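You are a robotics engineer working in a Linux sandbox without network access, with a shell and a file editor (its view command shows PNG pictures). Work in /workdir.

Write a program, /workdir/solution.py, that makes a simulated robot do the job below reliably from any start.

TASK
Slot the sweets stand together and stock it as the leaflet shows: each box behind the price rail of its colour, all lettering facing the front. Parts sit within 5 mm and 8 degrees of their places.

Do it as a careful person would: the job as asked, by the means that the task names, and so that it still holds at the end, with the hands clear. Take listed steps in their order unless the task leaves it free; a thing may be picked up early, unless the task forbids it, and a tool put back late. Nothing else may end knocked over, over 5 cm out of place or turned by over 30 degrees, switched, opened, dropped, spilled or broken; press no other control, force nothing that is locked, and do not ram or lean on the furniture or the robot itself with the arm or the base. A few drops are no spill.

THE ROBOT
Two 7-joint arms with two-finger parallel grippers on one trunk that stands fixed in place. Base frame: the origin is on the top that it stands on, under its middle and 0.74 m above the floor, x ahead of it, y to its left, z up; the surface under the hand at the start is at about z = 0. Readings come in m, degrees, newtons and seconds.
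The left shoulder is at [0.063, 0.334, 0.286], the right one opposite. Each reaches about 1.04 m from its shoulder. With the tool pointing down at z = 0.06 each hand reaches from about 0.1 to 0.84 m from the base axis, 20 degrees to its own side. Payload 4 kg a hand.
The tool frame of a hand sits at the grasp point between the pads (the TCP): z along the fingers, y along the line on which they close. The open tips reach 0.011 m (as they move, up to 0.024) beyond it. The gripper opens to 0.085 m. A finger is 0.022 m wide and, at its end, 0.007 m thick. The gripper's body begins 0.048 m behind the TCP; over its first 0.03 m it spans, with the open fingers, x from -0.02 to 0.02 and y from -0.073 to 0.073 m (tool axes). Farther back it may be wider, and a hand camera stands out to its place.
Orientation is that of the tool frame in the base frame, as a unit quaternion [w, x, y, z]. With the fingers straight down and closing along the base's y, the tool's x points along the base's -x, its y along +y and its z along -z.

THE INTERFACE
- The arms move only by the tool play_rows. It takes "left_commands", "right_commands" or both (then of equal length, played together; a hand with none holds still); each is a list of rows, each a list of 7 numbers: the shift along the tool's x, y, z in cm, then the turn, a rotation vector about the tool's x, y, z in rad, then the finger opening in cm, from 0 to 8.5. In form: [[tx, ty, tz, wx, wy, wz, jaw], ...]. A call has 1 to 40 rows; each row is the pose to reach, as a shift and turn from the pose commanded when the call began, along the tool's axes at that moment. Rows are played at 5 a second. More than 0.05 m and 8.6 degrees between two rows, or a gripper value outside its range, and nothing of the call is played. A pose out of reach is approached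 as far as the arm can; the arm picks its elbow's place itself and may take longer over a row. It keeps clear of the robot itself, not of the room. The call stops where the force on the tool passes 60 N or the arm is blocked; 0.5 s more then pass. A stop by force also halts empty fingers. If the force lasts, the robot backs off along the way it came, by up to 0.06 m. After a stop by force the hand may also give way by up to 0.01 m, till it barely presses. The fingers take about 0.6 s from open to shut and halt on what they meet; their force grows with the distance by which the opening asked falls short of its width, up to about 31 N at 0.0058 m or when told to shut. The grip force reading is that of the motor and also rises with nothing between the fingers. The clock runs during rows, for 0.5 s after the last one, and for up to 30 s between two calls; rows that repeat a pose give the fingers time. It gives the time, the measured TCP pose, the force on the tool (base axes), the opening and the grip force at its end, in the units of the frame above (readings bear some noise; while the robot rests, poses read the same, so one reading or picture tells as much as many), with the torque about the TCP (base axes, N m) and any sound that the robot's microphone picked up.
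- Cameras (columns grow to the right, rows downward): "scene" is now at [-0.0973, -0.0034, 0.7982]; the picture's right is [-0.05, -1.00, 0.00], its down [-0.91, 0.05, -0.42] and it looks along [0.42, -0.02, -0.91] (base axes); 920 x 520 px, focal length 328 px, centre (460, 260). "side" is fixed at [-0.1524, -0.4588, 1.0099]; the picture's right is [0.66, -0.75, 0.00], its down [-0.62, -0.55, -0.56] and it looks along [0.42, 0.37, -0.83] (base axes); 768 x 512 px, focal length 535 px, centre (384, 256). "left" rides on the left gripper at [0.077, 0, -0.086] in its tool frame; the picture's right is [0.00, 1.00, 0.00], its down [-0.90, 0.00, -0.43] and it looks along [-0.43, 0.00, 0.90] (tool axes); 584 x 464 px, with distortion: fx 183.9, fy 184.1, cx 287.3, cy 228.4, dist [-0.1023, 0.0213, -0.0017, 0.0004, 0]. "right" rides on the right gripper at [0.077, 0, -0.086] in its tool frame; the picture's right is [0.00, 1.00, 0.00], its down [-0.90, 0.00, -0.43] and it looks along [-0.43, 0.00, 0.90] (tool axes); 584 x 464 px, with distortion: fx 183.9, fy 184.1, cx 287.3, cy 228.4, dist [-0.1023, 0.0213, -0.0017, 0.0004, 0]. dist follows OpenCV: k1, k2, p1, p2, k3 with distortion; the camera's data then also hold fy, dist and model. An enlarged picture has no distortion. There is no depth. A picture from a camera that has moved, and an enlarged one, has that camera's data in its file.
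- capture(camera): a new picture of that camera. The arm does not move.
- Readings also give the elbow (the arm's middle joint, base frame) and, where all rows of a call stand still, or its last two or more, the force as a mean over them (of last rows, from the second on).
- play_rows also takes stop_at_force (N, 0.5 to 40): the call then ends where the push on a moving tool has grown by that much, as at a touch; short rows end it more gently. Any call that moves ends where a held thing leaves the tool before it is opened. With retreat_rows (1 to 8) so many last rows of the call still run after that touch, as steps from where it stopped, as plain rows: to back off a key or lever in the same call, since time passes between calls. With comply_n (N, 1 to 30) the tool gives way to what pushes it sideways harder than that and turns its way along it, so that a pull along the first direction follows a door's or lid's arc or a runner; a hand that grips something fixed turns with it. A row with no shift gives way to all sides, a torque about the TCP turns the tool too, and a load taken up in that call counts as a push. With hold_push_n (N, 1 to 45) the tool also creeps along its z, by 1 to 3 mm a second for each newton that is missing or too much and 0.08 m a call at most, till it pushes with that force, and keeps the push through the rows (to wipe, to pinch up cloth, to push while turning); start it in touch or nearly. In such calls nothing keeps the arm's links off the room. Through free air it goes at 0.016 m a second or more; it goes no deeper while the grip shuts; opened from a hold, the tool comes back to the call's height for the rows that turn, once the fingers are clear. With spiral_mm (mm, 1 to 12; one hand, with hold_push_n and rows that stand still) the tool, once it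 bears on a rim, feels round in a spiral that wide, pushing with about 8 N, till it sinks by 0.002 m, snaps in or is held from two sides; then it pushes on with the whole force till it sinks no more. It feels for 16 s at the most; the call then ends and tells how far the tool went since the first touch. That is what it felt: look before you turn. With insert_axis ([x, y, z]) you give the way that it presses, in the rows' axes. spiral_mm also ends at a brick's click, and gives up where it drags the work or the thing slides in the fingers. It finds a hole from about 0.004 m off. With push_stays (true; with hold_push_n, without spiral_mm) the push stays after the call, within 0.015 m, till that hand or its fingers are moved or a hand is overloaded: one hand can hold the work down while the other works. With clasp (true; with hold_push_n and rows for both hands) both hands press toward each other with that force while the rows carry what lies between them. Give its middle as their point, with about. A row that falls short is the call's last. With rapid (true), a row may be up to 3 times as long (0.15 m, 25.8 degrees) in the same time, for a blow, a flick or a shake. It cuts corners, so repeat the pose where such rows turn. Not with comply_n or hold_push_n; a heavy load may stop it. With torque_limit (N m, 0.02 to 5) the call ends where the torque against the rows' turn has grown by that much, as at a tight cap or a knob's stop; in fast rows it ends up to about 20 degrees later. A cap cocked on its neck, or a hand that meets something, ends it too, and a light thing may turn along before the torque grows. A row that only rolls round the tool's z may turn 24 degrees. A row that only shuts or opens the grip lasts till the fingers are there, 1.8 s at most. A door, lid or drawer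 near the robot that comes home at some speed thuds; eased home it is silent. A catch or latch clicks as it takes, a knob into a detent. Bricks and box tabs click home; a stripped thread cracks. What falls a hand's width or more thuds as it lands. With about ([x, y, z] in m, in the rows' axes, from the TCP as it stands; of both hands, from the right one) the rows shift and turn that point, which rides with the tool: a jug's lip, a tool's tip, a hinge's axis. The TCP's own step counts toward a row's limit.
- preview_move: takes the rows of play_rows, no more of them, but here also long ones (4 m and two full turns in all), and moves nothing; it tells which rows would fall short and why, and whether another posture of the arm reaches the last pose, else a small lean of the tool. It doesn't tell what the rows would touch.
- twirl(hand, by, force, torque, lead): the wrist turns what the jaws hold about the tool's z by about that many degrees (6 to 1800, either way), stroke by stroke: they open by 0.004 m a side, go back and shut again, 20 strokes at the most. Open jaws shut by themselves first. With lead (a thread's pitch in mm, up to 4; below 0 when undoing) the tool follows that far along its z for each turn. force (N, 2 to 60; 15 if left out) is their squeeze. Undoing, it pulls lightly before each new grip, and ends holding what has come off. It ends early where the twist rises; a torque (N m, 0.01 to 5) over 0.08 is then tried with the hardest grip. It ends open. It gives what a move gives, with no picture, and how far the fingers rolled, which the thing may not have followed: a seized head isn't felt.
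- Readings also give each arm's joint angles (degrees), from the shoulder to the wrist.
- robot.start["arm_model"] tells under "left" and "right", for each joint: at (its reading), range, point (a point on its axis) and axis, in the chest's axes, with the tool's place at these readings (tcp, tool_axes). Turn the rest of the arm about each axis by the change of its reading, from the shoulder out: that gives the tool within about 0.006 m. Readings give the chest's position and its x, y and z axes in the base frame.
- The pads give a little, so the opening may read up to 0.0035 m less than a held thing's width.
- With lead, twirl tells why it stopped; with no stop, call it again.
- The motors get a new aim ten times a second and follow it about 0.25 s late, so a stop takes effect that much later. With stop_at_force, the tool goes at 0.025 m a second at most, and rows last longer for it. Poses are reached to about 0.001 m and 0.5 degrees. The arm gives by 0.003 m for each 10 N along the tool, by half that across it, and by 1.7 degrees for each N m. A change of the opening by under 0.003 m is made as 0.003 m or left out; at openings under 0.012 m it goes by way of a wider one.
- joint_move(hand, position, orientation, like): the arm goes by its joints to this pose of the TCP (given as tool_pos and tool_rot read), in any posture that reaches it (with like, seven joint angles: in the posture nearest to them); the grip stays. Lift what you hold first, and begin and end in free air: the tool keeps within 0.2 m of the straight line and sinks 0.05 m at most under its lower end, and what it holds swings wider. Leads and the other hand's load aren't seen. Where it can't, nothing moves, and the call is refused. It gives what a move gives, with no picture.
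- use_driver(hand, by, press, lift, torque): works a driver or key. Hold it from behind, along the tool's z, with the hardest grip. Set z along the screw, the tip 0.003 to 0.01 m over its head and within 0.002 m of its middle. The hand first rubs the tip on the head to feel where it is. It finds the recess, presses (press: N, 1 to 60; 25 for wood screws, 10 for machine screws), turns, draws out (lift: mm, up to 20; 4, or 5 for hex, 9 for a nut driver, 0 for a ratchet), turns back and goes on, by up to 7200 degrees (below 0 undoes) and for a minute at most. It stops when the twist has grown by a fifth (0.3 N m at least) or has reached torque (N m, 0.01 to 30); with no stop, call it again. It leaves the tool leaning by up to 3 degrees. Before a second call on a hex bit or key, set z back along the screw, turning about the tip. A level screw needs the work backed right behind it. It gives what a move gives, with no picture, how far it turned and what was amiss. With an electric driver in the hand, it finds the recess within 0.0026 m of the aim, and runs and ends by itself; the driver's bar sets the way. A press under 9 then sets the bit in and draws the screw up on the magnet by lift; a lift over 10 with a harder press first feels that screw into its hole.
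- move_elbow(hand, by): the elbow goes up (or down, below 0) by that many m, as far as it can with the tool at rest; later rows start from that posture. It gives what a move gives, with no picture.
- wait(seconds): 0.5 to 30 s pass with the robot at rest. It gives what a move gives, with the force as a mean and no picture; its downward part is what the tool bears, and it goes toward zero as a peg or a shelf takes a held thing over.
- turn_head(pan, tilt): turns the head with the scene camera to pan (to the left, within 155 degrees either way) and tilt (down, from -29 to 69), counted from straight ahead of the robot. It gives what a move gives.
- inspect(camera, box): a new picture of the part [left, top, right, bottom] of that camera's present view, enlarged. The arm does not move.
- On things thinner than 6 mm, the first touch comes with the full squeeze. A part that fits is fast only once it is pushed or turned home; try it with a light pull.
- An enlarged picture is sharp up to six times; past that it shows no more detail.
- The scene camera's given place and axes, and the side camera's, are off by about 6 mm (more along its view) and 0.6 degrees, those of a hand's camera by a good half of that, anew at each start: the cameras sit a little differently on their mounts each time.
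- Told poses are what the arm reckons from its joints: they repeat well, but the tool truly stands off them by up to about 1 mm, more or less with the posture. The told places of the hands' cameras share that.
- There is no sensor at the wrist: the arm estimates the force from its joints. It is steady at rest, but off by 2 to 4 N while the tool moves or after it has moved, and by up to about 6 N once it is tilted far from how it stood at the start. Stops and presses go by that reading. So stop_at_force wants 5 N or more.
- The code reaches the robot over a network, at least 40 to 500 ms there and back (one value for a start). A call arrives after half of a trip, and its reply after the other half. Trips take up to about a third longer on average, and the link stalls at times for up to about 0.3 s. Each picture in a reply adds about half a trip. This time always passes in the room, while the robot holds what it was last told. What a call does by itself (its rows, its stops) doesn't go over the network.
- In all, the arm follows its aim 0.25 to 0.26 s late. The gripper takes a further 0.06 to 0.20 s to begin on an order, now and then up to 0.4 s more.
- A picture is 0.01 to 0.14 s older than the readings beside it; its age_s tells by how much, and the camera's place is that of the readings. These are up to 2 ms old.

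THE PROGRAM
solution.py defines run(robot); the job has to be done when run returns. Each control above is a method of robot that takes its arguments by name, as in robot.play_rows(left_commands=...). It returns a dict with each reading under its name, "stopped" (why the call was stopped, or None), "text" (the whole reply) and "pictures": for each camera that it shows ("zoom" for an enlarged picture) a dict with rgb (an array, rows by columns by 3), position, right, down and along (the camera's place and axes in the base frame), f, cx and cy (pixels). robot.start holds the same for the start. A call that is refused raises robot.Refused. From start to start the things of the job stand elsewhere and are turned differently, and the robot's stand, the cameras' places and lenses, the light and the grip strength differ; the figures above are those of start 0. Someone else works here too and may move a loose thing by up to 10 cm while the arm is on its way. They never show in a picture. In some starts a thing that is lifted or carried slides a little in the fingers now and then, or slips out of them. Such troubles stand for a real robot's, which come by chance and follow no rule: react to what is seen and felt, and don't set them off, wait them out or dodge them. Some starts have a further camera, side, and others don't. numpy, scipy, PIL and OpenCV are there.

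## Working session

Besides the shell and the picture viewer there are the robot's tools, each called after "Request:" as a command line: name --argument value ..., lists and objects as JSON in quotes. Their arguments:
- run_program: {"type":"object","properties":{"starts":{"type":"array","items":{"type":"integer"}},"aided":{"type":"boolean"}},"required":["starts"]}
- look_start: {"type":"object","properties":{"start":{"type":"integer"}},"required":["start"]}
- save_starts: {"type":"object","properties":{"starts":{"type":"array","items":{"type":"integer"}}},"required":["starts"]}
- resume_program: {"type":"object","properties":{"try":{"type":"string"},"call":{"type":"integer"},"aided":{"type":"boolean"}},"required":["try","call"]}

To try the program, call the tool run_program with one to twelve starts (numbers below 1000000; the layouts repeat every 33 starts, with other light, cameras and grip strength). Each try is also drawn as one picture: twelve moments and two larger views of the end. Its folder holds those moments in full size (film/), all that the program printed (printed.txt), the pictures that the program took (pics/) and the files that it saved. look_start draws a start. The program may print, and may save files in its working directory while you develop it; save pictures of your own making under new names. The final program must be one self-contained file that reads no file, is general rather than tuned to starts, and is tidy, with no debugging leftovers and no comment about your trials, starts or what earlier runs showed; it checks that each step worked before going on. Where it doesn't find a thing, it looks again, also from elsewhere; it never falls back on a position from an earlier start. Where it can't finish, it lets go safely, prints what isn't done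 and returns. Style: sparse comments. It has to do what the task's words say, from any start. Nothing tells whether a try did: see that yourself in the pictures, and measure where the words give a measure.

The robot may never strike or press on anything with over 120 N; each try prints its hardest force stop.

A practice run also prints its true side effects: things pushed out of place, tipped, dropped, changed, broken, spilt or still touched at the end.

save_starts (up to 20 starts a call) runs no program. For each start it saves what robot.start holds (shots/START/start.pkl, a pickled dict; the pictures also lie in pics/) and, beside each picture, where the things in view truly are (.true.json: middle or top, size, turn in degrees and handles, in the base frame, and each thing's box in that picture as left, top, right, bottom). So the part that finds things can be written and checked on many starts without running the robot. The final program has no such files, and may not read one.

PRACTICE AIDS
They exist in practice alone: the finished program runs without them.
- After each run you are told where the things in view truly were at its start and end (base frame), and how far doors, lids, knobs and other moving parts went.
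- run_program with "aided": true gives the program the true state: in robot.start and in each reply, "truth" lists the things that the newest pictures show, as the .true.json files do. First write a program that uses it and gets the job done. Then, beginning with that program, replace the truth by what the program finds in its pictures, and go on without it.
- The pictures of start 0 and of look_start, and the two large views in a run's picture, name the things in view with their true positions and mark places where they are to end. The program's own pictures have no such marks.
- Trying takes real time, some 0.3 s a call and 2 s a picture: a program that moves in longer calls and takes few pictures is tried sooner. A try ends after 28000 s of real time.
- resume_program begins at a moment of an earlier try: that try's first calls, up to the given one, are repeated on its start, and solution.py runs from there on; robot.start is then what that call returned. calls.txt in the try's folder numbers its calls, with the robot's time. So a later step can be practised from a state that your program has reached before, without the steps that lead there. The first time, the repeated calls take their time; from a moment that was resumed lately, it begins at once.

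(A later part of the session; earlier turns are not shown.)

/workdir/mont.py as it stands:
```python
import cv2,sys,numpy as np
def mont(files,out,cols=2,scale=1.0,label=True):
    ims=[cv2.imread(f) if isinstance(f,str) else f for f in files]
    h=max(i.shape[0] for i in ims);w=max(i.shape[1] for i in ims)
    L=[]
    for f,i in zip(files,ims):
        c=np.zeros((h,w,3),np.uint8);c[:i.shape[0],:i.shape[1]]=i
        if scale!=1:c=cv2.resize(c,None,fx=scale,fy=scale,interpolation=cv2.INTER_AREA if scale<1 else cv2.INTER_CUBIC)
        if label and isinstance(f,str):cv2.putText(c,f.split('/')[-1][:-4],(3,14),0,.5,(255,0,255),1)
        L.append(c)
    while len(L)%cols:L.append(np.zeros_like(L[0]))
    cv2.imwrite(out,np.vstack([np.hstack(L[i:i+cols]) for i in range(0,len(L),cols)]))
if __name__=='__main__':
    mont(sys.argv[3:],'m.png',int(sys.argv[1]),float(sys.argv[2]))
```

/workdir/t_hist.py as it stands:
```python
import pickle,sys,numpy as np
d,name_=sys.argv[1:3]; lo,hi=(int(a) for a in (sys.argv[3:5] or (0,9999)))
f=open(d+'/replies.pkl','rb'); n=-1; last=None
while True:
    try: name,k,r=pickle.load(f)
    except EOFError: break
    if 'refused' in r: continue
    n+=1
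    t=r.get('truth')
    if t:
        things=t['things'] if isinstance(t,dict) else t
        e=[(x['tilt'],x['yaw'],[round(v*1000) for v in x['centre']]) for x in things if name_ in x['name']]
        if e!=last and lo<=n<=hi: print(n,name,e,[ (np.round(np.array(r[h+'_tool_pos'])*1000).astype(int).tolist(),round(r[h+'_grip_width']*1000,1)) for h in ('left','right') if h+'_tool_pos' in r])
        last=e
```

```bash
cd /workdir; sed -n 150,900p runs/020_start150/log.txt | grep -v "orient white" | cut -c1-230 | head -150
```

```text
[124 239s 937s]     free [442.  20.  51. -28.   9. -34.] 0.97/476 gap -2.6 level []
[124 239s 937s]   discover shelf white [444.  22.  57.] 0.97 476
[124 239s 937s] keep 32 discover [442.    20.06  51.41 -27.61   8.52 -33.7 ]
[124 239s 937s] keep 33 discover [442.    20.06  51.41 -27.61   8.52 -33.7 ]
[124 239s 937s] keep 34 discover [442.    20.06  51.41 -27.61   8.52 -33.7 ]
[124 239s 937s] route right 0 1 0 [  0. -25.   0.  70.   0. 105.  90.] joints
[125 250s 967s] route left 0 1 0 [63. 32.  0. 86. 33. 71. 85.] joints
[127 254s 981s] route left 0 1 0 [  4.  39.   0.  85. -31.  72. 137.] rows 13
[129 258s 994s] route left 0 1 0 [  38.    4.    0.  135.  -17.    3. -162.] joints
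[131 273s 1044s]     free [443.  21.  52. -28.   9. -33.] 0.98/545 gap -1.2 level []
[131 273s 1044s]   discover shelf white [444.  23.  58.] 0.98 546
[131 273s 1044s] keep 35 discover [442.8   20.79  52.29 -27.66   8.57 -33.17]
[131 273s 1044s] keep 36 discover [442.8   20.79  52.29 -27.66   8.57 -33.17]
[131 273s 1044s] keep 37 discover [442.8   20.79  52.29 -27.66   8.57 -33.17]
[131 273s 1044s]   track white shelf [  0.97 116.6 ] [-1.36 -2.97 -1.83 -0.47  0.62 -0.07]
[131 273s 1044s]   track red box [ 1.   53.85] [-0.27 -0.15  0.05 -0.05  0.05 -0.01]
[131 273s 1044s]   track red box [ 0.78 42.  ] [-1.02 -0.6  -0.22  0.05  0.05 -1.66]
[131 273s 1044s]   track red box [ 0.99 53.25] [ 0.07 -0.21 -0.16 -0.03 -0.04 -0.42]
[131 273s 1045s]   track green box [ 0.96 52.  ] [-0.02  0.19 -0.11 -0.05  0.06  0.18]
[131 273s 1045s]   track green box [ 0.98 53.  ] [ 0.06 -0.21 -0.17 -0.09 -0.05 -0.21]
[131 273s 1045s]   track green box [ 0.97 31.  ] [-0.23 -0.05 -0.03 -0.05  0.03 -0.28]
[131 273s 1045s]   track blue box [ 1. 54.] [-0.21  0.02 -0.08 -0.13 -0.06  0.35]
[131 273s 1045s]   track blue box [ 0.94 51.  ] [-0.14 -0.19  0.05 -0.01 -0.01 -0.45]
[131 273s 1045s]   track blue box [ 0.97 52.12] [0.75 0.02 0.09 0.14 0.03 1.1 ]
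[131 273s 1045s] route left 0 1 0 [  0. -25.   0.  70.   0. 105. -90.] joints
[133 281s 1069s]   sway 2.5 [0.2  1.19 0.81 0.06 0.02 0.  ]
[133 281s 1069s]   anchor [  0.93 309.05   0.68   0.  ]
[133 281s 1069s]   sway 2.5 [-1.37 -1.24  0.96 -0.07  0.1  -0.06]
[133 281s 1069s] UPRIGHT 2.5 right 70 [ 506. -282.  220.  128.  127.    0.]
[134 283s 1074s] route right 0 1 0 [ 6. 21.  0. 86. -0. 73. 84.] rows 13
[137 293s 1106s]   shoved [28.83 -0.22 -0.2   0.08  0.24 -0.15] [ 0.7 -0.2  0.1]
[138 294s 1111s] route right 0 1 0 [  0. -25.   0.  70.   0. 105.  90.] joints
[140 297s 1123s]   sway 1.75 [-0.76  0.6   0.6   0.03  0.08  0.02]
[140 297s 1123s]   anchor [  0.94 310.57   0.87   0.06]
[140 297s 1123s]   sway 0.5 [-2.75 -0.96  1.32 -0.04  0.17 -0.03]
[140 297s 1123s]   sits lowest shelf 0.97 182 [ 0.16 -0.93 -0.18  0.14  0.07  0.1 ]
[140 297s 1123s] keep 38 audit []
[140 297s 1123s] plan middle shelf left cost 2.4 at [443.  21.  52. -28.   9. -33.] G [ 0.  0. 18.] [ 0.  0. -1.] [0. 1. 0.] 56 70 0 25 
[141 299s 1128s] route left 0 1 0 [ 21.  40.   0.  92. -33.  60. -57.] joints
[143 302s 1142s]   track white shelf [  1. 160.] [-0.72  0.91  0.49  0.    0.16 -0.3 ]
[143 302s 1142s] keep 39 pick None
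[147 308s 1162s]   gripped 55.9 [-0.7 -2.   1.5] [-0.08  0.16  0.    0.02  0.07  0.05]
[149 312s 1179s] route left 100 1 100 [  55.   43.   -0.   71.    0.   66. -145.] rows 8
[153 316s 1201s]   anchor [  0.94 315.4    0.5    0.21]
[153 316s 1201s]   sight whole [0.83 1.17 0.21 0.08 0.04 0.47] play [ 0.69 -0.44 -0.05  0.3   0.13 -0.23] leans [2.24 0.01] spare -2.8 error [-19.5   -0.18  60.04  -0.21   0.44  -0.53]
[153 316s 1202s] keep 40 sight [  0.98 102.25   0.77 112.14]
[153 316s 1202s] keep 41 sight [  0.96 165.86   0.89 418.58]
[153 316s 1202s]   deliver [1.  0.7 8.  0. ]
[154 319s 1212s]     align [ 0.31  0.33 -0.21]
[155 320s 1221s]     entered [-0.55 -1.55 15.03 -2.17 -0.09  0.01] lag 0.0 [ 1.2 -0.7 -1.2]
[156 324s 1239s]     pushed [ 0.18 -0.35 -0.36 -0.15 -0.18 -0.07] [-1.2  0.1  2.8]
[160 327s 1255s]   anchor [  0.91 444.56   0.58   0.56]
[160 327s 1255s]   sight whole [ 0.19 -0.06 -0.54  0.02  0.03 -0.01] play [ 0.07  0.93  0.11  0.05  0.11 -0.06] leans [ 0.23 -0.1 ] spare -0.1 error [-0.18 -0.75  0.12  0.04  0.1   0.22]
[160 327s 1255s] keep 42 sight [  1.   196.6    0.85 252.33]
[160 327s 1255s] keep 43 sight [  0.99 183.03   0.88 478.75]
[160 327s 1255s] PLACED middle shelf [-0.18 -0.75  0.12  0.04  0.1   0.22] 1.0
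[160 327s 1255s] route left 0 2 0 [  0. -25.   0.  70.   0. 105. -90.] joints
[163 332s 1275s]   sway 0.0 [ 1.55 -0.09  0.52 -0.03 -0.08 -0.36]
[163 332s 1276s]   anchor [  0.94 488.82   1.02   0.32]
[163 332s 1276s]   sway 0.0 [-0.34 -0.29  0.45 -0.02  0.04 -0.06]
[163 332s 1276s]   sits lowest shelf 0.98 194 [ 0.13  0.14 -0.08 -0.28  0.15 -0.07]
[163 332s 1276s]   sits middle shelf 1.0 200 [-0.03 -0.37 -0.07 -0.22  0.08 -0.07]
[163 332s 1276s] keep 44 audit []
[163 332s 1276s] plan top shelf right cost 5.7 at [157. 133.   4.   1.  -4. 127.] G [ 0. 18. 22.] [ 0.  0. -1.] [0. 1. 0.] 56 70 0 25 
[164 334s 1283s] route right 0 2 0 [ 80.  34.   0. 107.   1.  36. 136.] joints
[167 340s 1301s]   track white shelf [  1.  174.2] [-0.44  2.71  1.84  0.15 -0.29  0.13]
[167 340s 1301s] keep 45 pick None
[171 346s 1322s]   gripped 56.4 [0.8 0.3 1.8] [ 0.36  0.61 -0.11  0.03 -0.06  0.13]
[173 349s 1335s] route right 50 1 100 [28. 24. -0. 97.  0. 58. 62.] joints
[177 355s 1364s]   anchor [  0.95 490.59   1.1    0.36]
[177 355s 1365s]   sight whole [-0.85 -0.52 -0.18  0.01  0.03 -0.43] play [-0.31 -0.26  0.43  0.08  1.48  0.02] leans [ 0.18 -0.11] spare -0.2 error [-17.86   0.11  59.01   1.38  -0.06   0.47]
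[177 355s 1365s] keep 46 sight [  0.45  46.64   0.89 184.59]
[177 355s 1365s] keep 47 sight [  0.31  47.37   0.94 650.77]
[177 355s 1365s]   deliver [1.  0.3 8.  0. ]
[178 358s 1375s]     align [-0.21  0.23  0.15]
[179 359s 1383s]     entered [ 0.24  0.37 15.47 -1.8  -0.17  0.04] lag 0.6 [0.6 0.2 1.2]
[180 363s 1400s]     pushed [ 0.43  0.41 -0.16  0.06 -0.08  0.12] [0.4 0.6 4.5]
[184 366s 1415s]   anchor [  0.72 510.53   0.27   0.05]
[184 366s 1415s]   sight whole [-0.27  0.15 -0.28 -0.06  0.07 -0.07] play [-1.24 -3.39  1.65 -3.36  0.03 -0.8 ] leans [-0.41 -0.29] spare 0.4 error [-1.22 -3.92  1.73 -3.38  0.08 -0.78]
[184 366s 1415s] keep 48 sight [  0.26  44.     0.83 315.28]
[184 366s 1415s] keep 49 sight [  0.14  26.32   0.87 627.64]
[184 366s 1415s] PLACED top shelf [-1.22 -3.92  1.73 -3.38  0.08 -0.78] 0.19
[184 366s 1415s] SETBACK the top shelf does not sit in its place
[184 366s 1415s]   lost white shelf [ 463. -143.  119.]
[184 366s 1415s] route right 0 1 0 [  0. -25.   0.  70.   0. 105.  90.] joints
[186 370s 1429s]   sway -0.25 [-0.07  0.07  0.12 -0.02 -0.02  0.01]
[186 370s 1429s]   anchor [  0.92 494.15   0.94   0.14]
[186 370s 1430s]   sway -0.25 [ 0.17 -0.55  0.2  -0.04  0.01 -0.09]
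[187 370s 1432s] route right 0 1 0 [-25.  22.   0.  80. -25.  98.  49.] joints
[189 374s 1443s] route right 0 1 0 [ 64.  25.   0.  68.  29. 100.  85.] joints
[191 379s 1460s] prop carton [ 206.91 -358.86    0.     -0.      0.      4.12] 0.7 146
[191 379s 1460s] prop leaflet [153.9  389.86   0.46  -0.38  22.86   1.82] 0.53 35
[191 379s 1461s]     free [ 466. -137.  129.  173.    2.   -5.] 0.35/73 gap -9.2 level []
[191 379s 1461s]   discover shelf white [ 466. -138.  123.] 0.35 74
[191 379s 1464s]     free [648.  -3.  81.  49. 143.  10.] 0.29/32 gap -22.2 level []
[191 379s 1464s]   discover shelf white [651.  -3.  76.] 0.29 33
[191 379s 1466s]     free [ 427. -140.   59.   -0.  -79.    0.] 0.50/56 gap -16.7 level []
[191 379s 1466s]   discover shelf white [ 422. -140.   60.] 0.5 57
[191 379s 1469s]     free [ 422. -140.   60.   -0.  -67.   -0.] 0.64/65 gap -16.8 level []
[191 379s 1469s]   discover shelf white [ 416. -140.   62.] 0.64 66
[191 379s 1472s]     free [ 422. -140.   61.    1.  -67.   -0.] 0.67/88 gap -17.0 level []
[191 379s 1472s]   discover shelf white [ 416. -140.   64.] 0.67 89
[191 379s 1475s]     free [ 751. -303.   82.    1.  118.   -2.] 0.62/51 gap 40.0 level []
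[191 379s 1475s]   discover shelf white [ 757. -303.   79.] 0.62 51
[191 379s 1478s]     free [ 645. -114.  171.  120.  -14.   64.] 0.59/93 gap 40.0 level []
[191 379s 1478s]   discover shelf white [ 649. -118.  169.] 0.59 93
[191 379s 1481s]     free [669. -27.  47.  54.  98. -25.] 0.49/112 gap 40.0 level []
[191 379s 1481s]   discover shelf white [673. -31.  45.] 0.49 113
[191 379s 1484s]     free [662. -31.  85.  71. 116.   9.] 0.30/37 gap 22.5 level []
[191 379s 1484s]   discover shelf white [666. -32.  81.] 0.3 38
[191 379s 1484s] keep 50 discover [ 644.83 -113.55  171.26  120.03  -13.93   63.9 ]
[191 379s 1484s] keep 51 discover [ 644.83 -113.55  171.26  120.03  -13.93   63.9 ]
[191 379s 1484s] keep 52 discover [ 644.83 -113.55  171.26  120.03  -13.93   63.9 ]
[191 379s 1484s] route right 0 1 0 [ -1.  38.   0.  55. -31.  91. -41.] joints
[193 409s 1574s] route right 0 1 0 [ 48.  44.   0.  53.  31.  91. -87.] rows 11
[195 412s 1585s] route right 0 1 0 [  28.    9.    0.  106.   11.   26. -136.] joints
[197 417s 1600s]     free [ 642. -115.  169.  121.   -8.   69.] 0.22/72 gap 40.0 level []
[197 417s 1600s]   discover shelf white [ 647. -119.  168.] 0.22 72
[197 417s 1602s]     free [ 671.  -24.  121. -140.   71.  -27.] 0.30/46 gap 2.9 level []
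[197 417s 1602s]   discover shelf white [673. -23. 116.] 0.3 47
[197 417s 1605s]     free [687.  -7.  82. 127. -13.  70.] 0.57/155 gap 32.6 level []
[197 417s 1605s]   discover shelf white [692. -11.  80.] 0.57 156
[197 417s 1608s]     free [688.  -6.  94. 128. -23.  75.] 0.60/164 gap 29.5 level []
[197 417s 1608s]   discover shelf white [693. -10.  92.] 0.6 165
[197 417s 1611s]     free [676.  -0.  98. 168. -57.  -6.] 0.23/40 gap -7.9 level []
[197 417s 1611s]   discover shelf white [675.  -0.  92.] 0.23 40
[197 417s 1614s]     free [ 669.  -24.  120. -140.   72.  -29.] 0.28/44 gap 2.8 level []
[197 417s 1614s]   discover shelf white [672. -24. 115.] 0.28 44
[197 417s 1617s]     free [ 661.  -25.   99. -134.   80.  -51.] 0.30/58 gap 8.9 level []
[197 417s 1617s]   discover shelf white [665. -25.  95.] 0.3 58
[197 417s 1617s] keep 53 discover None
[197 417s 1617s] keep 54 discover None
[197 417s 1617s] keep 55 discover None
[197 417s 1617s] route right 0 1 0 [  0. -25.   0.  70.   0. 105. -90.] joints
[199 440s 1688s] route left 0 1 0 [102.   3.   0.  99.  19. 104.  -4.] joints
[201 446s 1706s] route left 0 1 0 [-23.  12.   0.  88. -23. 102. -94.] joints
[203 452s 1727s] prop carton [ 208.15 -355.36   -0.     -0.      0.      4.48] 1.0 17
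[203 452s 1727s] prop leaflet [154.61 294.97   2.8   -0.46  22.26   1.87] 0.53 49
[203 452s 1727s]     free [ 461. -146.  116.   -9. -173.    4.] 0.27/38 gap -11.4 level []
[203 452s 1727s]   discover shelf white [ 460. -147.  110.] 0.27 39
[203 452s 1730s]     free [ 493.  -76.   87. -109.  -85.    8.] 0.45/76 gap -3.7 level []
[203 452s 1730s]   discover shelf white [490. -73.  83.] 0.45 76
[203 452s 1733s]     free [ 438. -101.   88.   40.   36.   32.] 0.58/105 gap -23.9 level []
[203 452s 1733s]   discover shelf white [ 442. -104.   91.] 0.58 105
[203 452s 1736s]     free [444. -66. 101.  48.  28.  55.] 0.57/131 gap -9.2 level []
[203 452s 1736s]   discover shelf white [449. -68. 105.] 0.57 132
[203 452s 1736s] keep 56 discover [444.41 -65.96 101.09  48.19  27.8   55.  ]
[203 452s 1736s] keep 57 discover [444.41 -65.96 101.09  48.19  27.8   55.  ]
[203 452s 1736s] keep 58 discover [444.41 -65.96 101.09  48.19  27.8   55.  ]
[203 452s 1736s] route left 0 1 0 [  0. -25.   0.  70.   0. 105. -90.] joints
```

```bash
cd /workdir; cat src/p5_job.py
```

```text
# ---------------------------------------------------------------- the bench

RACK_TOP, RACK_PITCH = 18., 44.
RACK = Solid.of((-155, 101, -126, 126, 0, RACK_TOP))
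RACK_LEVEL = Solid.of((-2000, 2000, -2000, 2000, 0, RACK_TOP))
KIT = [('header', 'yellow', 1), *[('rail', c, 1) for c in ROW_COLOURS], ('side', 'tan', 2), ('shelf', 'white', 3),
       *[('box', c, 3) for c in ROW_COLOURS]]
# Likely errors along and about a part's axes: where it lies, in the fingers, and on its seat.
LYING = {'side': (6, 5, 1, 1.5, .4, 2), 'shelf': (5, 6, 5, 3, 8, 2.5), 'header': (5, 8, 1, .4, 2, 2),
         'rail': (6, 10, 1, .4, 3, 2.5), 'box': (8, 8, .8, .3, .3, 8), 'fallen': (6, 6, 0, 0, 0, 3)}
PLAY = {'side': (.5, .4, 0, 1, 0, .15), 'shelf': (.5, .8, 0, 0, 0, .25), 'header': (.6, .8, 0, 0, 1.5, .3),
        'rail': (.4, .5, 0, 0, 3, .25), 'box': (.8, .8, 0, 0, 0, 1.5)}
# The things behind the work: where to look for each, from the base, and how far round.
PROPS = {'carton': (shift(210, -360), (40, 40, 0, 0, 0, 8)),
         'leaflet': (shift(115, 355) @ turn(Y, 25), (85, 60, 0, 0, 3, 12))}
# How far sideways and outward the hand leans to look at the base.
STATIONS = ((.3, .15), (0, .45), (-.3, .15), (0, -.1))
# Places to look at, from the base.
HAUNTS = ((-150, 330), (-150, -330), (-230, 0), (-340, 440), (-340, -440), (60, 330), (60, -330), (190, 0))
# How far the sides can lean in their slots, and how far off the fingers come down to push them upright.
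LEANS, RUN_UP = np.linspace(-6, 6, 49), 28.


def hand_eye(told, seen, rough):
    """The camera's offset and the base's pose that best explain the views of the base, and each view's misfit."""
    def errors(v):
        base = rough @ twist(v[6:])
        rows = [untwist(inv(base) @ A @ twist(v[:6]) @ B) / (.4, .4, .5, .1, .1, .08) for A, B in zip(told, seen)]
        return np.r_[np.ravel(rows), v[:6] / (4, 4, 4, .5, .5, .5), base[2, 3] / .5, base[2, :2] / .001]

    v = np.zeros(12)
    for _ in range(4):
        e = errors(v)
        J = np.array([errors(v + d) - e for d in 1e-3 * np.eye(12)]).T / 1e-3
        v -= np.linalg.lstsq(J, e, rcond=None)[0]
    return twist(v[:6]), rough @ twist(v[6:]), abs(errors(v)[:-9]).reshape(-1, 6).max(1)


class Seat:
    """A place in the stand: it rests on supports, and the part enters it by depth."""

    def __init__(self, name, kind, colour, supports, spot, depth):
        self.name, self.kind, self.colour = name, kind, colour
        self.supports, self.spot, self.depth = supports, np.array(spot, float), depth
        self.part = None

    def goal(self):
        frames = [s.part.T for s in self.supports]
        if len(frames) == 1:
            return frames[0] @ shift(*self.spot)
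        left, right = (apply(T, self.spot + (0, 0, self.depth)) for T in frames)
        y = unit(left - right)
        x = unit(np.cross(y, Z))
        return pose((left + right) / 2, np.array([x, y, np.cross(x, y)]).T) @ shift(z=-self.depth)

    def goals(self):
        leans = (0, 2.5, 4, 5) if self.kind == 'rail' else (0,)
        return [(self.goal() @ turn(Z, a), leans) for a in ((0, 180) if self.kind == 'box' else (0,))]

    def nearest(self, T):
        return min((goal for goal, _ in self.goals()), key=lambda goal: apart(goal, T)[1])

    def error(self, T):
        return untwist(inv(self.nearest(T)) @ T)

    def holds(self, T):
        error = self.error(T)
        return abs(error[:3]).max() < 3.5 and (abs(error[3:]) < 7 + 2 * np.array(PLAY[self.kind][3:])).all()

    def takes(self, part):
        return (part.kind, part.colour) == (self.kind, self.colour)

    def ready(self):
        return not self.part and all(s.part for s in self.supports)

    def spare(self):
        """By how much two supports stand too far apart."""
        if len(self.supports) == 1:
            return 0.
        left, right = (apply(s.part.T, self.spot + (0, 0, self.depth)) for s in self.supports)
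        return norm(left - right) - 2 * SIDE_Y


def leaflet(base):
    """The seats in the order of the leaflet's steps."""
    foot = Seat('base', 'base', 'yellow', [], (0, 0, 0), 0)
    foot.part = base
    sides = [Seat(f'{name} side', 'side', 'tan', [foot], (0, y, BASE_TOP - SLOT_DEPTH), SLOT_DEPTH)
             for name, y in zip(HANDS, (SIDE_Y, -SIDE_Y))]
    shelves = [Seat(f'{name} shelf', 'shelf', 'white', sides, (x, 0, z), TAB_HEIGHT)
               for name, x, z in zip(('lowest', 'middle', 'top'), STEP_X, STEP_Z)]
    header = Seat('header', 'header', 'yellow', sides, (POST_X, 0, HEADER_FOOT), 15.)
    rows = list(zip(ROW_COLOURS, shelves))[::-1]
    rails = [Seat(f'{colour} rail', 'rail', colour, [shelf], (GROOVE_X, 0, SHELF_TOP - GROOVE_DEPTH), GROOVE_DEPTH)
             for colour, shelf in rows]
    boxes = [Seat(f'{name} {colour} box', 'box', colour, [shelf], (POCKET_X, y, SHELF_TOP - POCKET_DEPTH), POCKET_DEPTH)
             for colour, shelf in rows for name, y in (('left', POCKET_PITCH), ('middle', 0), ('right', -POCKET_PITCH))]
    return sides + shelves + [header] + rails + boxes


def patch(centre, x, y, z=(0, 60)):
    return np.array(list(itertools.product((-x, 0, x), (-y, 0, y), z))) + (*centre[:2], 0)


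class Bench:
    """What is known of the things on the table, and the means to get about and to look for them."""

    def __init__(self, robot):
        self.body = Body(robot)
        self.base = self.rack = None
        self.parts, self.props, self.seats = [], [], []
        self.clutter = np.zeros((0, 3))
        self.vacated, self.last_seen = [], {}
        self.backdrop, self.right_limit = Solid.of(), -np.inf

    # ------------------------------------------------------------ what is known

    def stand(self):
        return [self.base] + [p for p in self.parts if p.seat]

    def steady(self):
        return [p for p in self.stand() if p.kind in ('base', 'shelf')]

    def level(self, lean=None):
        """Sets right what cannot change: the base lies flat and each part rests on its supports."""
        fix = flat(*self.base.T[:2, 3], 0, heading(self.base.T)) @ inv(self.base.T)
        errors = {seat: seat.error(seat.part.T) for seat in self.seats if seat.part}
        for part in self.stand():
            part.T = fix @ part.T
        for seat, error in errors.items():
            if lean is not None:
                error = np.r_[0, 0, 0, lean * (seat.kind == 'side'), 0, 0]
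            seat.part.T = seat.nearest(seat.part.T) @ twist(error * np.greater(PLAY[seat.kind], 0))

    def outlines(self, views, parts):
        return [Outline(view, part, self.scenery(part)) for view in views for part in parts]

    def loose(self):
        held = [arm.held for arm in self.body.arms]
        return [p for p in self.parts if not p.seat and p not in held]

    def lose(self, part):
        note('  lost', part, np.round(part.centre()))  #D
        self.parts.remove(part)
        self.last_seen[part.kind, part.colour] = part.T
        if part.seat:
            part.seat.part = None

    def lacking(self):
        return [(kind, colour) for kind, colour, count in KIT
                for _ in range(count - sum((p.kind, p.colour) == (kind, colour) for p in self.parts))]

    def undone(self):
        return [seat.name for seat in self.seats if not seat.part] if self.seats else ['whole stand']

    def scenery(self, *without):
        solids = [p.solid() for p in [self.base] + self.parts + self.props if p not in without]
        if self.rack is not None:
            solids.append(RACK.at(self.rack))
        return Solid.join(solids)

    def fence(self):
        """Behind the work stand the leaflet, a carton and the wall: room that the arms keep out of."""
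        x, y = self.base.T[:2, 3]

        def behind(kind, least, gap):
            return max([x + least] + [p.solid().corners()[:, 0].max() + gap for p in self.loose() if p.kind == kind])
        zones = {'leaflet': Solid.of((0, 150, 130, 640, 0, 320)).at(shift(behind('shelf', 50, 28), y, 0) @ turn(Y, 18)),
                 'carton': Solid.of((behind('side', 125, 56), x + 370, y - 520, y - 240, 0, 135)),
                 'wall': Solid.of((x + 350, x + 500, y - 900, y + 900, 0, 1200))}
        zones.update({p.kind: p.solid().grown(4) for p in self.props})
        self.backdrop = Solid.join(zones.values())
        self.right_limit = min(y - 625, -440)

    def room(self, arm, *without, other=None):
        mate = self.body.other(arm)
        q = mate.q if other is None else other
        T = mate.kin.forward(q)[0]
        solids = [MAST_PLATE, self.backdrop, hand_solid(mate.width).at(T)]
        if mate.held:
            solids.append(mate.held.shape.solid.at(T @ mate.grip))
        if self.base:
            solids.append(self.scenery(arm.held, mate.held, *without))
        return Room(Solid.join(solids), np.vstack([MAST, mate.kin.spheres(q)[0]]), self.clutter, self.right_limit)

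    # ------------------------------------------------------------ getting about

    def go(self, arm, q):
        body, room = self.body, self.room(arm)
        for _ in range(4):
            if abs(arm.q - q).max() < 22 and sum(apart(arm.T, arm.kin.forward(q)[0][0])) < 4:
                return
            rise, postures, sink = route(arm, room, q)
            if rise and not body.move(arm, shift(z=rise) @ arm.aim, 30):
                raise Setback('the way up is blocked')
            rows, fit = glide(arm, room, postures)
            note('route', arm.name, rise, len(postures), sink, np.round(q), 'rows %d' % len(rows) if fit else 'joints')  #D
            try:
                while postures and not fit:
                    body.swing(arm, postures[0])
                    postures.pop(0)
            except Refusal:
                rows = glide(arm, room, postures)[0]
                body.play(arm, rows[:len(rows) // 2 + 2])
                continue
            if fit and not body.play(arm, rows) or sink and not body.move(arm, shift(z=-sink) @ arm.aim, 25):
                raise Setback(f'the way of the {arm.name} arm is blocked')
            return
        raise Setback(f'the {arm.name} arm does not get there')

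    def rest(self, arm, lean=25):
        self.go(arm, arm.rest(lean))

    def rest_both(self):
        for arm in sorted(self.body.arms, key=lambda a: -a.T[2, 3]):
            self.rest(arm)

    def viewpoint(self, arm, P, distance, aside=0., unlike=(), leans=(.15, .45, .8, -.3, -.7)):
        """A posture from which the arm's camera shows the points P."""
        target, room = P.mean(0), self.room(arm)
        out = unit((target - arm.kin.points[1]) * (1, 1, 0))
        hand, options = hand_solid(arm.width), []
        for i, lean in enumerate(leans):
            z = unit(lean * out + aside * np.cross(Z, out) - Z)
            x = unit(np.cross(np.cross(z, out), z))
            for a in range(0, 360, 30):
                T = pose(target - distance * z, np.array([x, np.cross(z, x), z]).T) @ turn(Z, a) @ shift(-60, 0, 86)
                eye = (T @ self.body.mounts[arm.name])[:3, 3]
                for q in arm.kin.postures(T)[:3 * (T[0, 3] > 80)]:
                    if arm.kin.margin(q)[0] > 10 and sweep_gaps(arm, room, q[None]).min() > 28:
                        blocked = np.mean(spheres_hide(np.vstack([room.spheres, arm.kin.spheres(q)[0]]), eye, P)
                                          | hand.at(T).hides(eye, P))
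                        wish = travel(arm.q, q) - min([apart(T, other)[1] - 100 for other in unlike], default=0) / 12
                        options.append((i + 12 * blocked + abs(q[2]) / 40 + wish, q))
            if options and min(o[0] for o in options) < i + 5:
                break
        if not options:
            raise Setback(f'the {arm.name} hand has no view of that place')
        return min(options, key=lambda o: o[0])[1]

    def peer(self, arm, P, distance, **wishes):
        self.rest(self.body.other(arm))
        self.go(arm, self.viewpoint(arm, P, distance, **wishes))
        return self.body.look(arm.name, P)

    def encircle(self, P, distance, count=3):
        """Views of the points from several sides, by the nearer hand as far as it gets there."""
        views = []
        for arm in sorted(self.body.arms, key=lambda arm: norm(arm.kin.points[1] - P.mean(0))):
            for wishes in ({'aside': .6}, {'aside': -.6}, {'leans': (.8, -.7, .3, 0)}):
                with suppress(Setback):
                    views.append(self.peer(arm, P, distance, **wishes))
                if len(views) == count:
                    return views
        return views

    # ------------------------------------------------------------ finding things

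    def find_base(self):
        body = self.body
        for name in ('scene', *HANDS):
            view = body.look(name, patch((380, 0), 260, 480))
            found = detect(view, 'base', 'yellow', (50, 800, -600, 600), Solid.of(), None, 2)
            keep('base', view, [r[0] for r in found], found)  #D
            for part, share, amount in sorted(found, key=lambda r: -r[2]):
                if share > .5 and amount > 70:
                    return part
        raise Setback('the base is not in sight')

    def fit(self, views, parts, freedom, spread, enough=.75, blurs=(2., 1.2, .7), reaches=(2., 1.2, .8)):
        """Refines a freedom; where the parts then agree poorly, searches the spread for something better."""
        refine(self.outlines(views, parts), [freedom], reaches)
        result = agreement(self.outlines(views, parts))
        if result[0] < enough:
            poses, v = [member.T for member in freedom.members], freedom.v.copy()
            search(self.outlines(views, parts), freedom, spread, blurs)
            found, freedom.v = freedom.v, np.zeros(6)
            refine(self.outlines(views, parts), [freedom], reaches)
            freedom.v += found
            better = agreement(self.outlines(views, parts))
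            if better[0] > result[0] + .05 and better[1] > 12:
                return better
            for member, T in zip(freedom.members, poses):
                member.T = T
            freedom.v = v
        return result

    def register(self, view, spread, parts=None):
        """Corrects a view's pose by the stand."""
        parts, before = parts or self.steady(), self.base.T
        result = self.fit([view], parts, Freedom(parts, spread, before), spread)
        back = before @ inv(self.base.T)
        for member in parts + [view]:
            member.T = back @ member.T
        return result

    def anchor(self, view):
        """Follows the stand in a view from the head, which stays put; tells whether the stand is found."""
        self.level()
        before, eye = self.base.T, view.T
        share, amount = self.register(view, (4, 4, 3, .2, .2, .5))
        for reach in (15, 40, 110, 110, 110):
            if share < .55:
                view.T = eye
                spread = (reach, reach, 0, 0, 0, 5 + reach / 4)
                blurs = (2 + reach / 20, 1.5 + reach / 40, 2, 1)
                self.fit([view], self.steady(), Freedom(self.stand(), spread, self.base.T), spread, .55, blurs)
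< truncated lines 308-340 >
...                aside=aside, unlike=poses[-3:], leans=(lean, .15, .45, .8))
            poses.append(arm.T)
            for base, share, amount in detect(view, 'base', 'yellow', (x - 250, x + 250, y - 250, y + 250),
                                              Solid.of(), None, 1):
                keep('calibration', view, [base], (share, amount))  #D
                if share > .66 - .01 * i and amount > 80:
                    sights.append((view.told, inv(view.T) @ base.T))
                    rough = base.T
            if len(sights) == 4:
                offset, T, misfits = hand_eye(*zip(*sights), rough)
                note('calibration', arm.name, untwist(offset), untwist(T), round(misfits.max(), 1))  #D
                if misfits.max() < 1.2 + .35 * i:
                    self.body.cameras[arm.name].offset, self.base.T = offset, T
                    return
                sights.pop(misfits.argmax() if misfits.max() < 12 else 0)
        raise Setback(f'the {arm.name} camera does not show the base well')

    def sightings(self, view, kind, colour, count):
        x, y = self.base.T[:2, 3]
        known = [self.base] + self.parts
        scenery = Solid.join([p.solid() for p in known] + [RACK_LEVEL] * (kind in ('header', 'rail', 'side')))
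        if kind == 'side':
            slots = () if self.rack is None else (self.rack @ shift(RACK_PITCH * i, 0, 6) for i in (1, 2))
            return [settle(kind, colour, T @ turn(Z, a), view, scenery) for T in slots for a in (-90, 90)]
        ignored = Solid.join(p.solid() for p in known if p.colour == colour or (p.kind, colour) == ('header', 'red'))
        return detect(view, kind, colour, (-160, x + 150, y - 640, y + 640), scenery, ignored, count + 1)

    def take_stock(self, views):
        """Adds the parts that the views show and that are not known yet; tells which kinds are still lacking."""
        had = len(self.parts)  #D
        for kind, colour, _ in KIT:
            count = self.lacking().count((kind, colour))
            found = [(amount * share ** 2 * min(view.scale(part.centre()), 1.2), part)
                     for view in (views if count else ())
                     for part, share, amount in self.sightings(view, kind, colour, count)
                     if share > .5 and amount > .12 * len(part.shape.points)]
            for _, part in sorted(found, key=lambda r: -r[0]):
                if count and part.solid().gap(Solid.join(p.solid() for p in [self.base] + self.parts)) > -3.:
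                    self.parts.append(part)
                    note('found', part, np.round(untwist(part.T), 1), round(_))  #D
                    count -= 1
                    if kind == 'header' and self.rack is None:
                        self.rack = flat(*part.T[:2, 3], 0, heading(part.T))
        for v in views * (len(self.parts) != had or bool(self.lacking())): keep('stock', v, self.parts, self.lacking(), self)  #D
        return self.lacking()

    def find_props(self, views):
        """Measures the things behind the work, where the views show them better than earlier ones."""
        for kind, (place, spread) in PROPS.items():
            known = [p for p in self.props if p.kind == kind]
            prop, others = Part(kind, 'white', self.base.T @ place), self.scenery(*known)
            for scale, blurs in ((1, (8, 5, 3, 2)), (.12, (2, 1.2, .7))):
                freedom = Freedom([prop], np.multiply(spread, scale ** np.repeat((1, .6), 3)), pose(prop.T[:3, 3]))
                outlines = [Outline(view, prop, others) for view in views]
                search(outlines, freedom, freedom.sigma, blurs)
                refine(outlines, [freedom])
            share, prop.amount = agreement(outlines)
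            note('prop', kind, untwist(inv(self.base.T) @ prop.T), round(share, 2), round(prop.amount))  #D
            if share > .45 and prop.amount > max([30] + [p.amount for p in known]):
                self.props = [p for p in self.props if p not in known] + [prop]
        self.fence()

    def stand_view(self, top=120):
        return self.body.look('scene', apply(self.base.T, np.vstack([patch((0, 0), 150, 160, (0, 120)),
                                                                     patch((POST_X, 0), 0, 120, [top])])))

    def scene_views(self):
        self.rest_both()
        x, y = self.base.T[:2, 3]
        return [self.body.look('scene', patch((x - 150, y + side * 260), 300, 400)) for side in (1, -1)]

    def calibrate_head(self):
        self.rest_both()
        view = self.stand_view()
        for _ in range(3):
            share, _ = self.register(view, (14, 14, 14, .6, .6, 1.5))
            note('scene', share, _, untwist(inv(view.told) @ view.T))  #D
            if share > .6:
                self.body.cameras['scene'].offset = inv(view.told) @ view.T
                return
        raise Setback('the head camera does not show the base well')

    def survey(self):
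        body = self.body
        self.parts, self.props, self.rack = [], [], None
        self.rest_both()
        body.face_table()
        self.base = self.find_base()
        self.fence()
        views = []
        for arm, side in zip(body.arms, (1, -1)):
            self.calibrate(arm)
            x, y = self.base.T[:2, 3]
            views.append(self.peer(arm, patch((x - 150, y + side * 330), 200, 260), 450))
        self.level()
        self.calibrate_head()
        overview = self.scene_views() + views
        self.take_stock(overview)
        for offset in HAUNTS:
            if self.lacking():
                self.take_stock(self.encircle(patch(self.base.T[:2, 3] + offset, 230, 230), 440, 1))
        self.rest_both()
        self.find_props([body.look('scene', patch(self.base.T[:2, 3] + (200, 50), 120, 560, (0, 250)))] + overview)
        self.clutter = np.vstack([self.timber(view) for view in views])
        self.seats = leaflet(self.base)

    def track(self, part, view):
        before = part.T
        share, _ = locate(part, view, self.scenery(part), LYING['fallen' if part.fallen() else part.kind])
        note('  track', part, np.round((share, _), 2), untwist(inv(before) @ part.T))  #D
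        if share < .5:
            part.T = before
        return share >= .5

    def in_view(self, part, view):
        """The share of the part's edge points that the view should show."""
        return len(Outline(view, part, self.scenery(part)).points) / len(part.shape.points)

    def follow(self, views, parts):
        """Follows loose parts in the views, and forgets those that are gone."""
        for part in parts:
            near = [v for v in views if norm(v.eye - part.centre()) < 400 or part.shape.size.min() > 10]
            shown = sorted((v for v in near if self.in_view(part, v) > .25), key=lambda v: -v.scale(part.centre()))
            if shown and not any(self.track(part, view) for view in shown):
                self.lose(part)

    def timber(self, view):
        """Points of the wooden frame that the shelves lie on."""
        shelves = Solid.join(p.solid() for p in self.loose() if p.kind == 'shelf')
        if not len(shelves.c):
            return np.zeros((0, 3))
        (x0, y0, _), (x1, y1, _) = shelves.corners().min(0) - 40, shelves.corners().max(0) + 40
        wood = view.from_above(view.tone('tan') * view.open_mask(self.scenery()), 11, (x0, x1, y0, y1), 3.) > .22
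        i, j = np.nonzero(cv2.morphologyEx(np.uint8(wood), cv2.MORPH_OPEN, np.ones((2, 2), np.uint8), anchor=(0, 0)))
        P = np.c_[x0 + 3. * i, y0 + 3. * j, np.full(len(i), 9.)]
        return P[shelves.distance(P).min(0) < 40]

    # ------------------------------------------------------------ finding a part that has gone astray

    def alike(self, colour):
        """The known things that show the colour."""
        solids = [p.solid() for p in [self.base] + self.parts + self.props if p.colour == colour or p in self.props
                  or (p.kind, colour) in (('header', 'red'), ('header', 'tan'), ('base', 'tan'))]
        if colour == 'red':
            solids.append(Solid.of((-110, -100, -85, 85, BASE_TOP - 1, BASE_TOP)).at(self.base.T))
        if colour == 'tan' and self.rack is not None:
            solids.append(RACK.at(self.rack))
        return Solid.join(solids)

    def discover(self, kind, colour, views, P, likely, least):
        """The part that best explains what the views show round the points and that isn't known yet."""
        if len(views) < 2:
            return None
        area, scenery = np.c_[P.min(0), P.max(0)][:2].ravel(), self.scenery()
        alike = {c: self.alike(c) for c in [colour] + ['red'] * (kind == 'header')}
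        traces = [Traces(view, alike, area, scenery) for view in views]
        kindred, found = [p for p in self.parts if p.kind == kind], []
        shape, clouds = SHAPES[kind], lumps(traces, area, 3)
        seeds = [strewn(lump) for lump in clouds + 2 * clouds[:1]]
        if norm(likely[:2, 3] - P.mean(0)[:2]) < 150:
            seeds[1:1] = [toppled(shape, likely) for _ in range(3)]
        for poses in [None] + seeds:
            rough = [likely] if poses is None else coverings(traces, shape, poses)
            part, share, amount = pick_out(kind, colour, views, rough, scenery, likely)
            note('  discover', kind, colour, np.round(part.centre()), round(share, 2), round(amount))  #D
            if share > least and amount > .2 * len(part.shape.points) and not any(part.doubles(p) for p in kindred):
                found.append((part, share, amount))
                if share > .75 and amount > .45 * len(part.shape.points):
                    break
        best = max(found, key=merit, default=[None])[0]
        for v in views: keep('discover', v, [best] * bool(best), best and untwist(best.T), self)  #D
        return best

    def seek(self, kind, colour):
        """Looks for a part however it lies, first where it was last, and then measures it from close by."""
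        last = self.last_seen.get((kind, colour), self.base.T)
        for spot in [apply(last, SHAPES[kind].centre)[:2], *(self.base.T[:2, 3] + HAUNTS)]:
            P = patch(spot, 270, 270)
            self.rest_both()
            views = [self.body.look('scene', P)] + self.encircle(P, 470, 2)
            self.find_props(views)
            part = self.discover(kind, colour, views, P, last, .55)
            if not part:
                self.follow(views, self.loose())
                part = self.discover(kind, colour, views, P, last, .55)
            if part:
                P = part.shape.solid.grown(35).at(part.T).corners()
                self.parts.append(part)
                close = self.encircle(P, 260)
                self.parts.remove(part)
                part = self.discover(kind, colour, close, P, part.T, .62)
            if part:
                others, part.stray = self.loose(), True
                self.parts.append(part)
                self.follow(views + close, others)
                return part
        raise Setback(f'a {colour} {kind} is not to be found')

    def sits(self, part, views):
        """Whether the views show the part in its seat, with its lettering the right way round."""
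        before, play = part.T, Freedom([part], np.add(PLAY[part.kind], (.6, .6, .6, .6, .6, .3)))
        share, _ = self.fit(views, [part], play, 2 * play.sigma + (0, 0, part.seat.depth, 2, 2, 0), .8)
        orient(part, views, self.scenery(part), part.T, trust=.06)
        note('  sits', part.seat.name, round(share, 2), round(_), part.seat.error(part.T))  #D
        found, part.T = part.T, before
        return share > .45 and part.seat.holds(found)

    def find_stand(self):
        """A view of the stand from the head, and the lean of its sides."""
        self.rest_both()
        view = self.stand_view(max(120, *(p.solid().corners()[:, 2].max() for p in self.stand())))
        self.sway(view)
        if not self.anchor(view):
            raise Setback('the stand is not in sight')
        return view, self.sway(view)

    def set_upright(self, lean):
        """Pushes leaning sides back with the shut fingertips, at the top of a post or at the header's end."""
        body, way, options = self.body, np.sign(lean) * self.base.T[:3, 1], []
        upper = [p for p in self.stand() if p.kind in ('side', 'header')]
        half, height = (115, 228) if len(upper) > 2 else (SIDE_Y + 4, 196)
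        tips = pose(-(half + 11 + RUN_UP) * way) @ self.base.T @ shift(POST_X, 0, height)
        for arm, (tilt, toll), yaw in itertools.product(body.arms, TILTS[:5], (90, -90)):
            room = self.room(arm, *upper, other=body.other(arm).rest())
            T = tips @ turn(Y, 180 + tilt) @ turn(Z, yaw) @ shift(z=-tip_reach(0))
            if room.hand_gap(hand_solid(0).at([shift(z=HOVER) @ T, T, pose(RUN_UP * way) @ T])) > 4:
                options += [(toll + cost + travel(arm.q, q) / 2, q, T, arm) for cost, q in stances(arm, room, T, Z, 0)]
        if not options:
            raise Setback('there is no way to set the sides upright')
        _, q, T, arm = min(options, key=lambda o: o[0])
        note('UPRIGHT', lean, arm.name, len(options), np.round(untwist(T)))  #D
        body.set_jaw(arm, 0)
        self.go(arm, q)
        if body.move(arm, T, 5, stop_at_force=8):
            body.move(arm, pose((RUN_UP + .7) * way) @ T, 2, stop_at_force=8)
            note('  shoved', untwist(inv(T) @ arm.T), arm.force)  #D
        body.play(arm, [shift(z=h) @ pose(-8 * way) @ arm.aim for h in (0, 0, 30, HOVER)])

    def audit(self):
        """Checks the parts in the stand, from close by where the head leaves a doubt."""
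        view, lean = self.find_stand()
        for _ in range(3):
            if abs(lean) > .8:
                self.set_upright(lean)
                view, lean = self.find_stand()
        if abs(lean) > 1.3 and not self.undone():
            raise Setback('the sides do not stand upright')
        bearing = {s for seat in self.seats if seat.part for s in seat.supports}
        due = [seat.part for seat in self.seats if seat.part and not (seat in bearing and self.undone())]
        # A rail or the header is judged once nothing leans on it any more.
        loose = Solid.join(p.solid() for p in self.loose())
        doubtful = [p for p in due if (p.kind not in ('rail', 'header') or p.solid().gap(loose) > 6)
                    and not self.sits(p, [view])]
        keep('audit', view, self.stand(), [str(p) for p in doubtful], self)  #D
        if doubtful:
            views = self.encircle(Solid.join(p.solid() for p in self.stand()).corners(), 330)
            for view in views:
                self.register(view, (4, 4, 4, .3, .3, .4))
            for part in doubtful:
                if not self.sits(part, views):
                    if part.seat in bearing:
                        raise Setback(f'the {part.seat.name} does not sit in its place')
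                    self.lose(part)
```

```bash
cd /workdir; ls runs/020_start150 | grep -E "^k04[4-9]|^k05[0-8]"; python3 mont.py 3 0.8 runs/020_start150/k045* runs/020_start150/k046* runs/020_start150/k047* runs/020_start150/k048* runs/020_start150/k049* runs/020_start150/k056*; python3 t_hist.py runs/020_start150 shelf 160 190 | cut -c1-200
```

```text
k044_163_audit.jpg
k045_167_pick.jpg
k046_177_sight.jpg
k047_177_sight.jpg
k048_184_sight.jpg
k049_184_sight.jpg
k050_191_discover.jpg
k051_191_discover.jpg
k052_191_discover.jpg
k053_197_discover.jpg
k054_197_discover.jpg
k055_197_discover.jpg
k056_203_discover.jpg
k057_203_discover.jpg
k058_203_discover.jpg
169 play_rows [(2, 36.0, [137, 110, 10]), (0, -90.0, [346, -140, 46]), (0, -90.0, [405, -140, 82])] [([259, 328, 621], 66.3), ([140, 115, 76], 69.9)]
170 play_rows [(2, 36.0, [135, 108, 9]), (0, -90.0, [346, -140, 46]), (0, -90.0, [405, -140, 82])] [([259, 328, 621], 66.3), ([140, 119, 27], 69.9)]
171 play_rows [(2, 37.0, [131, 113, 9]), (0, -90.0, [346, -140, 46]), (0, -90.0, [405, -140, 82])] [([259, 328, 621], 66.3), ([140, 119, 28], 56.4)]
172 play_rows [(2, 37.0, [131, 109, 70]), (0, -90.0, [346, -140, 46]), (0, -90.0, [405, -140, 82])] [([259, 328, 621], 66.3), ([139, 115, 88], 56.4)]
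173 play_rows [(2, 37.0, [131, 108, 119]), (0, -90.0, [346, -140, 46]), (0, -90.0, [405, -140, 82])] [([259, 328, 621], 66.3), ([140, 114, 138], 56.4)]
174 joint_move [(4, -89.0, [447, -110, 277]), (0, -90.0, [346, -140, 46]), (0, -90.0, [405, -140, 82])] [([259, 328, 621], 66.3), ([447, -121, 295], 56.4)]
175 play_rows [(4, -89.0, [447, -110, 176]), (0, -90.0, [346, -140, 46]), (0, -90.0, [405, -140, 82])] [([259, 328, 621], 66.3), ([447, -122, 194], 56.4)]
176 inspect [(4, -89.0, [447, -110, 177]), (0, -90.0, [346, -140, 46]), (0, -90.0, [405, -140, 82])] []
178 play_rows [(4, -90.0, [465, -110, 137]), (0, -90.0, [346, -140, 46]), (0, -90.0, [405, -140, 82])] [([259, 328, 621], 66.3), ([465, -120, 156], 56.4)]
179 play_rows [(3, -90.0, [465, -110, 132]), (0, -90.0, [346, -140, 46]), (0, -90.0, [405, -140, 82])] [([259, 328, 621], 66.3), ([465, -120, 150], 56.4)]
180 play_rows [(12, -90.0, [465, -110, 119]), (0, -90.0, [346, -140, 46]), (0, -90.0, [406, -140, 82])] [([259, 328, 621], 66.3), ([465, -121, 135], 55.9)]
181 play_rows [(34, -90.0, [465, -111, 88]), (0, -90.0, [346, -140, 46]), (0, -90.0, [405, -140, 82])] [([259, 328, 621], 66.3), ([465, -121, 134], 66.3)]
```

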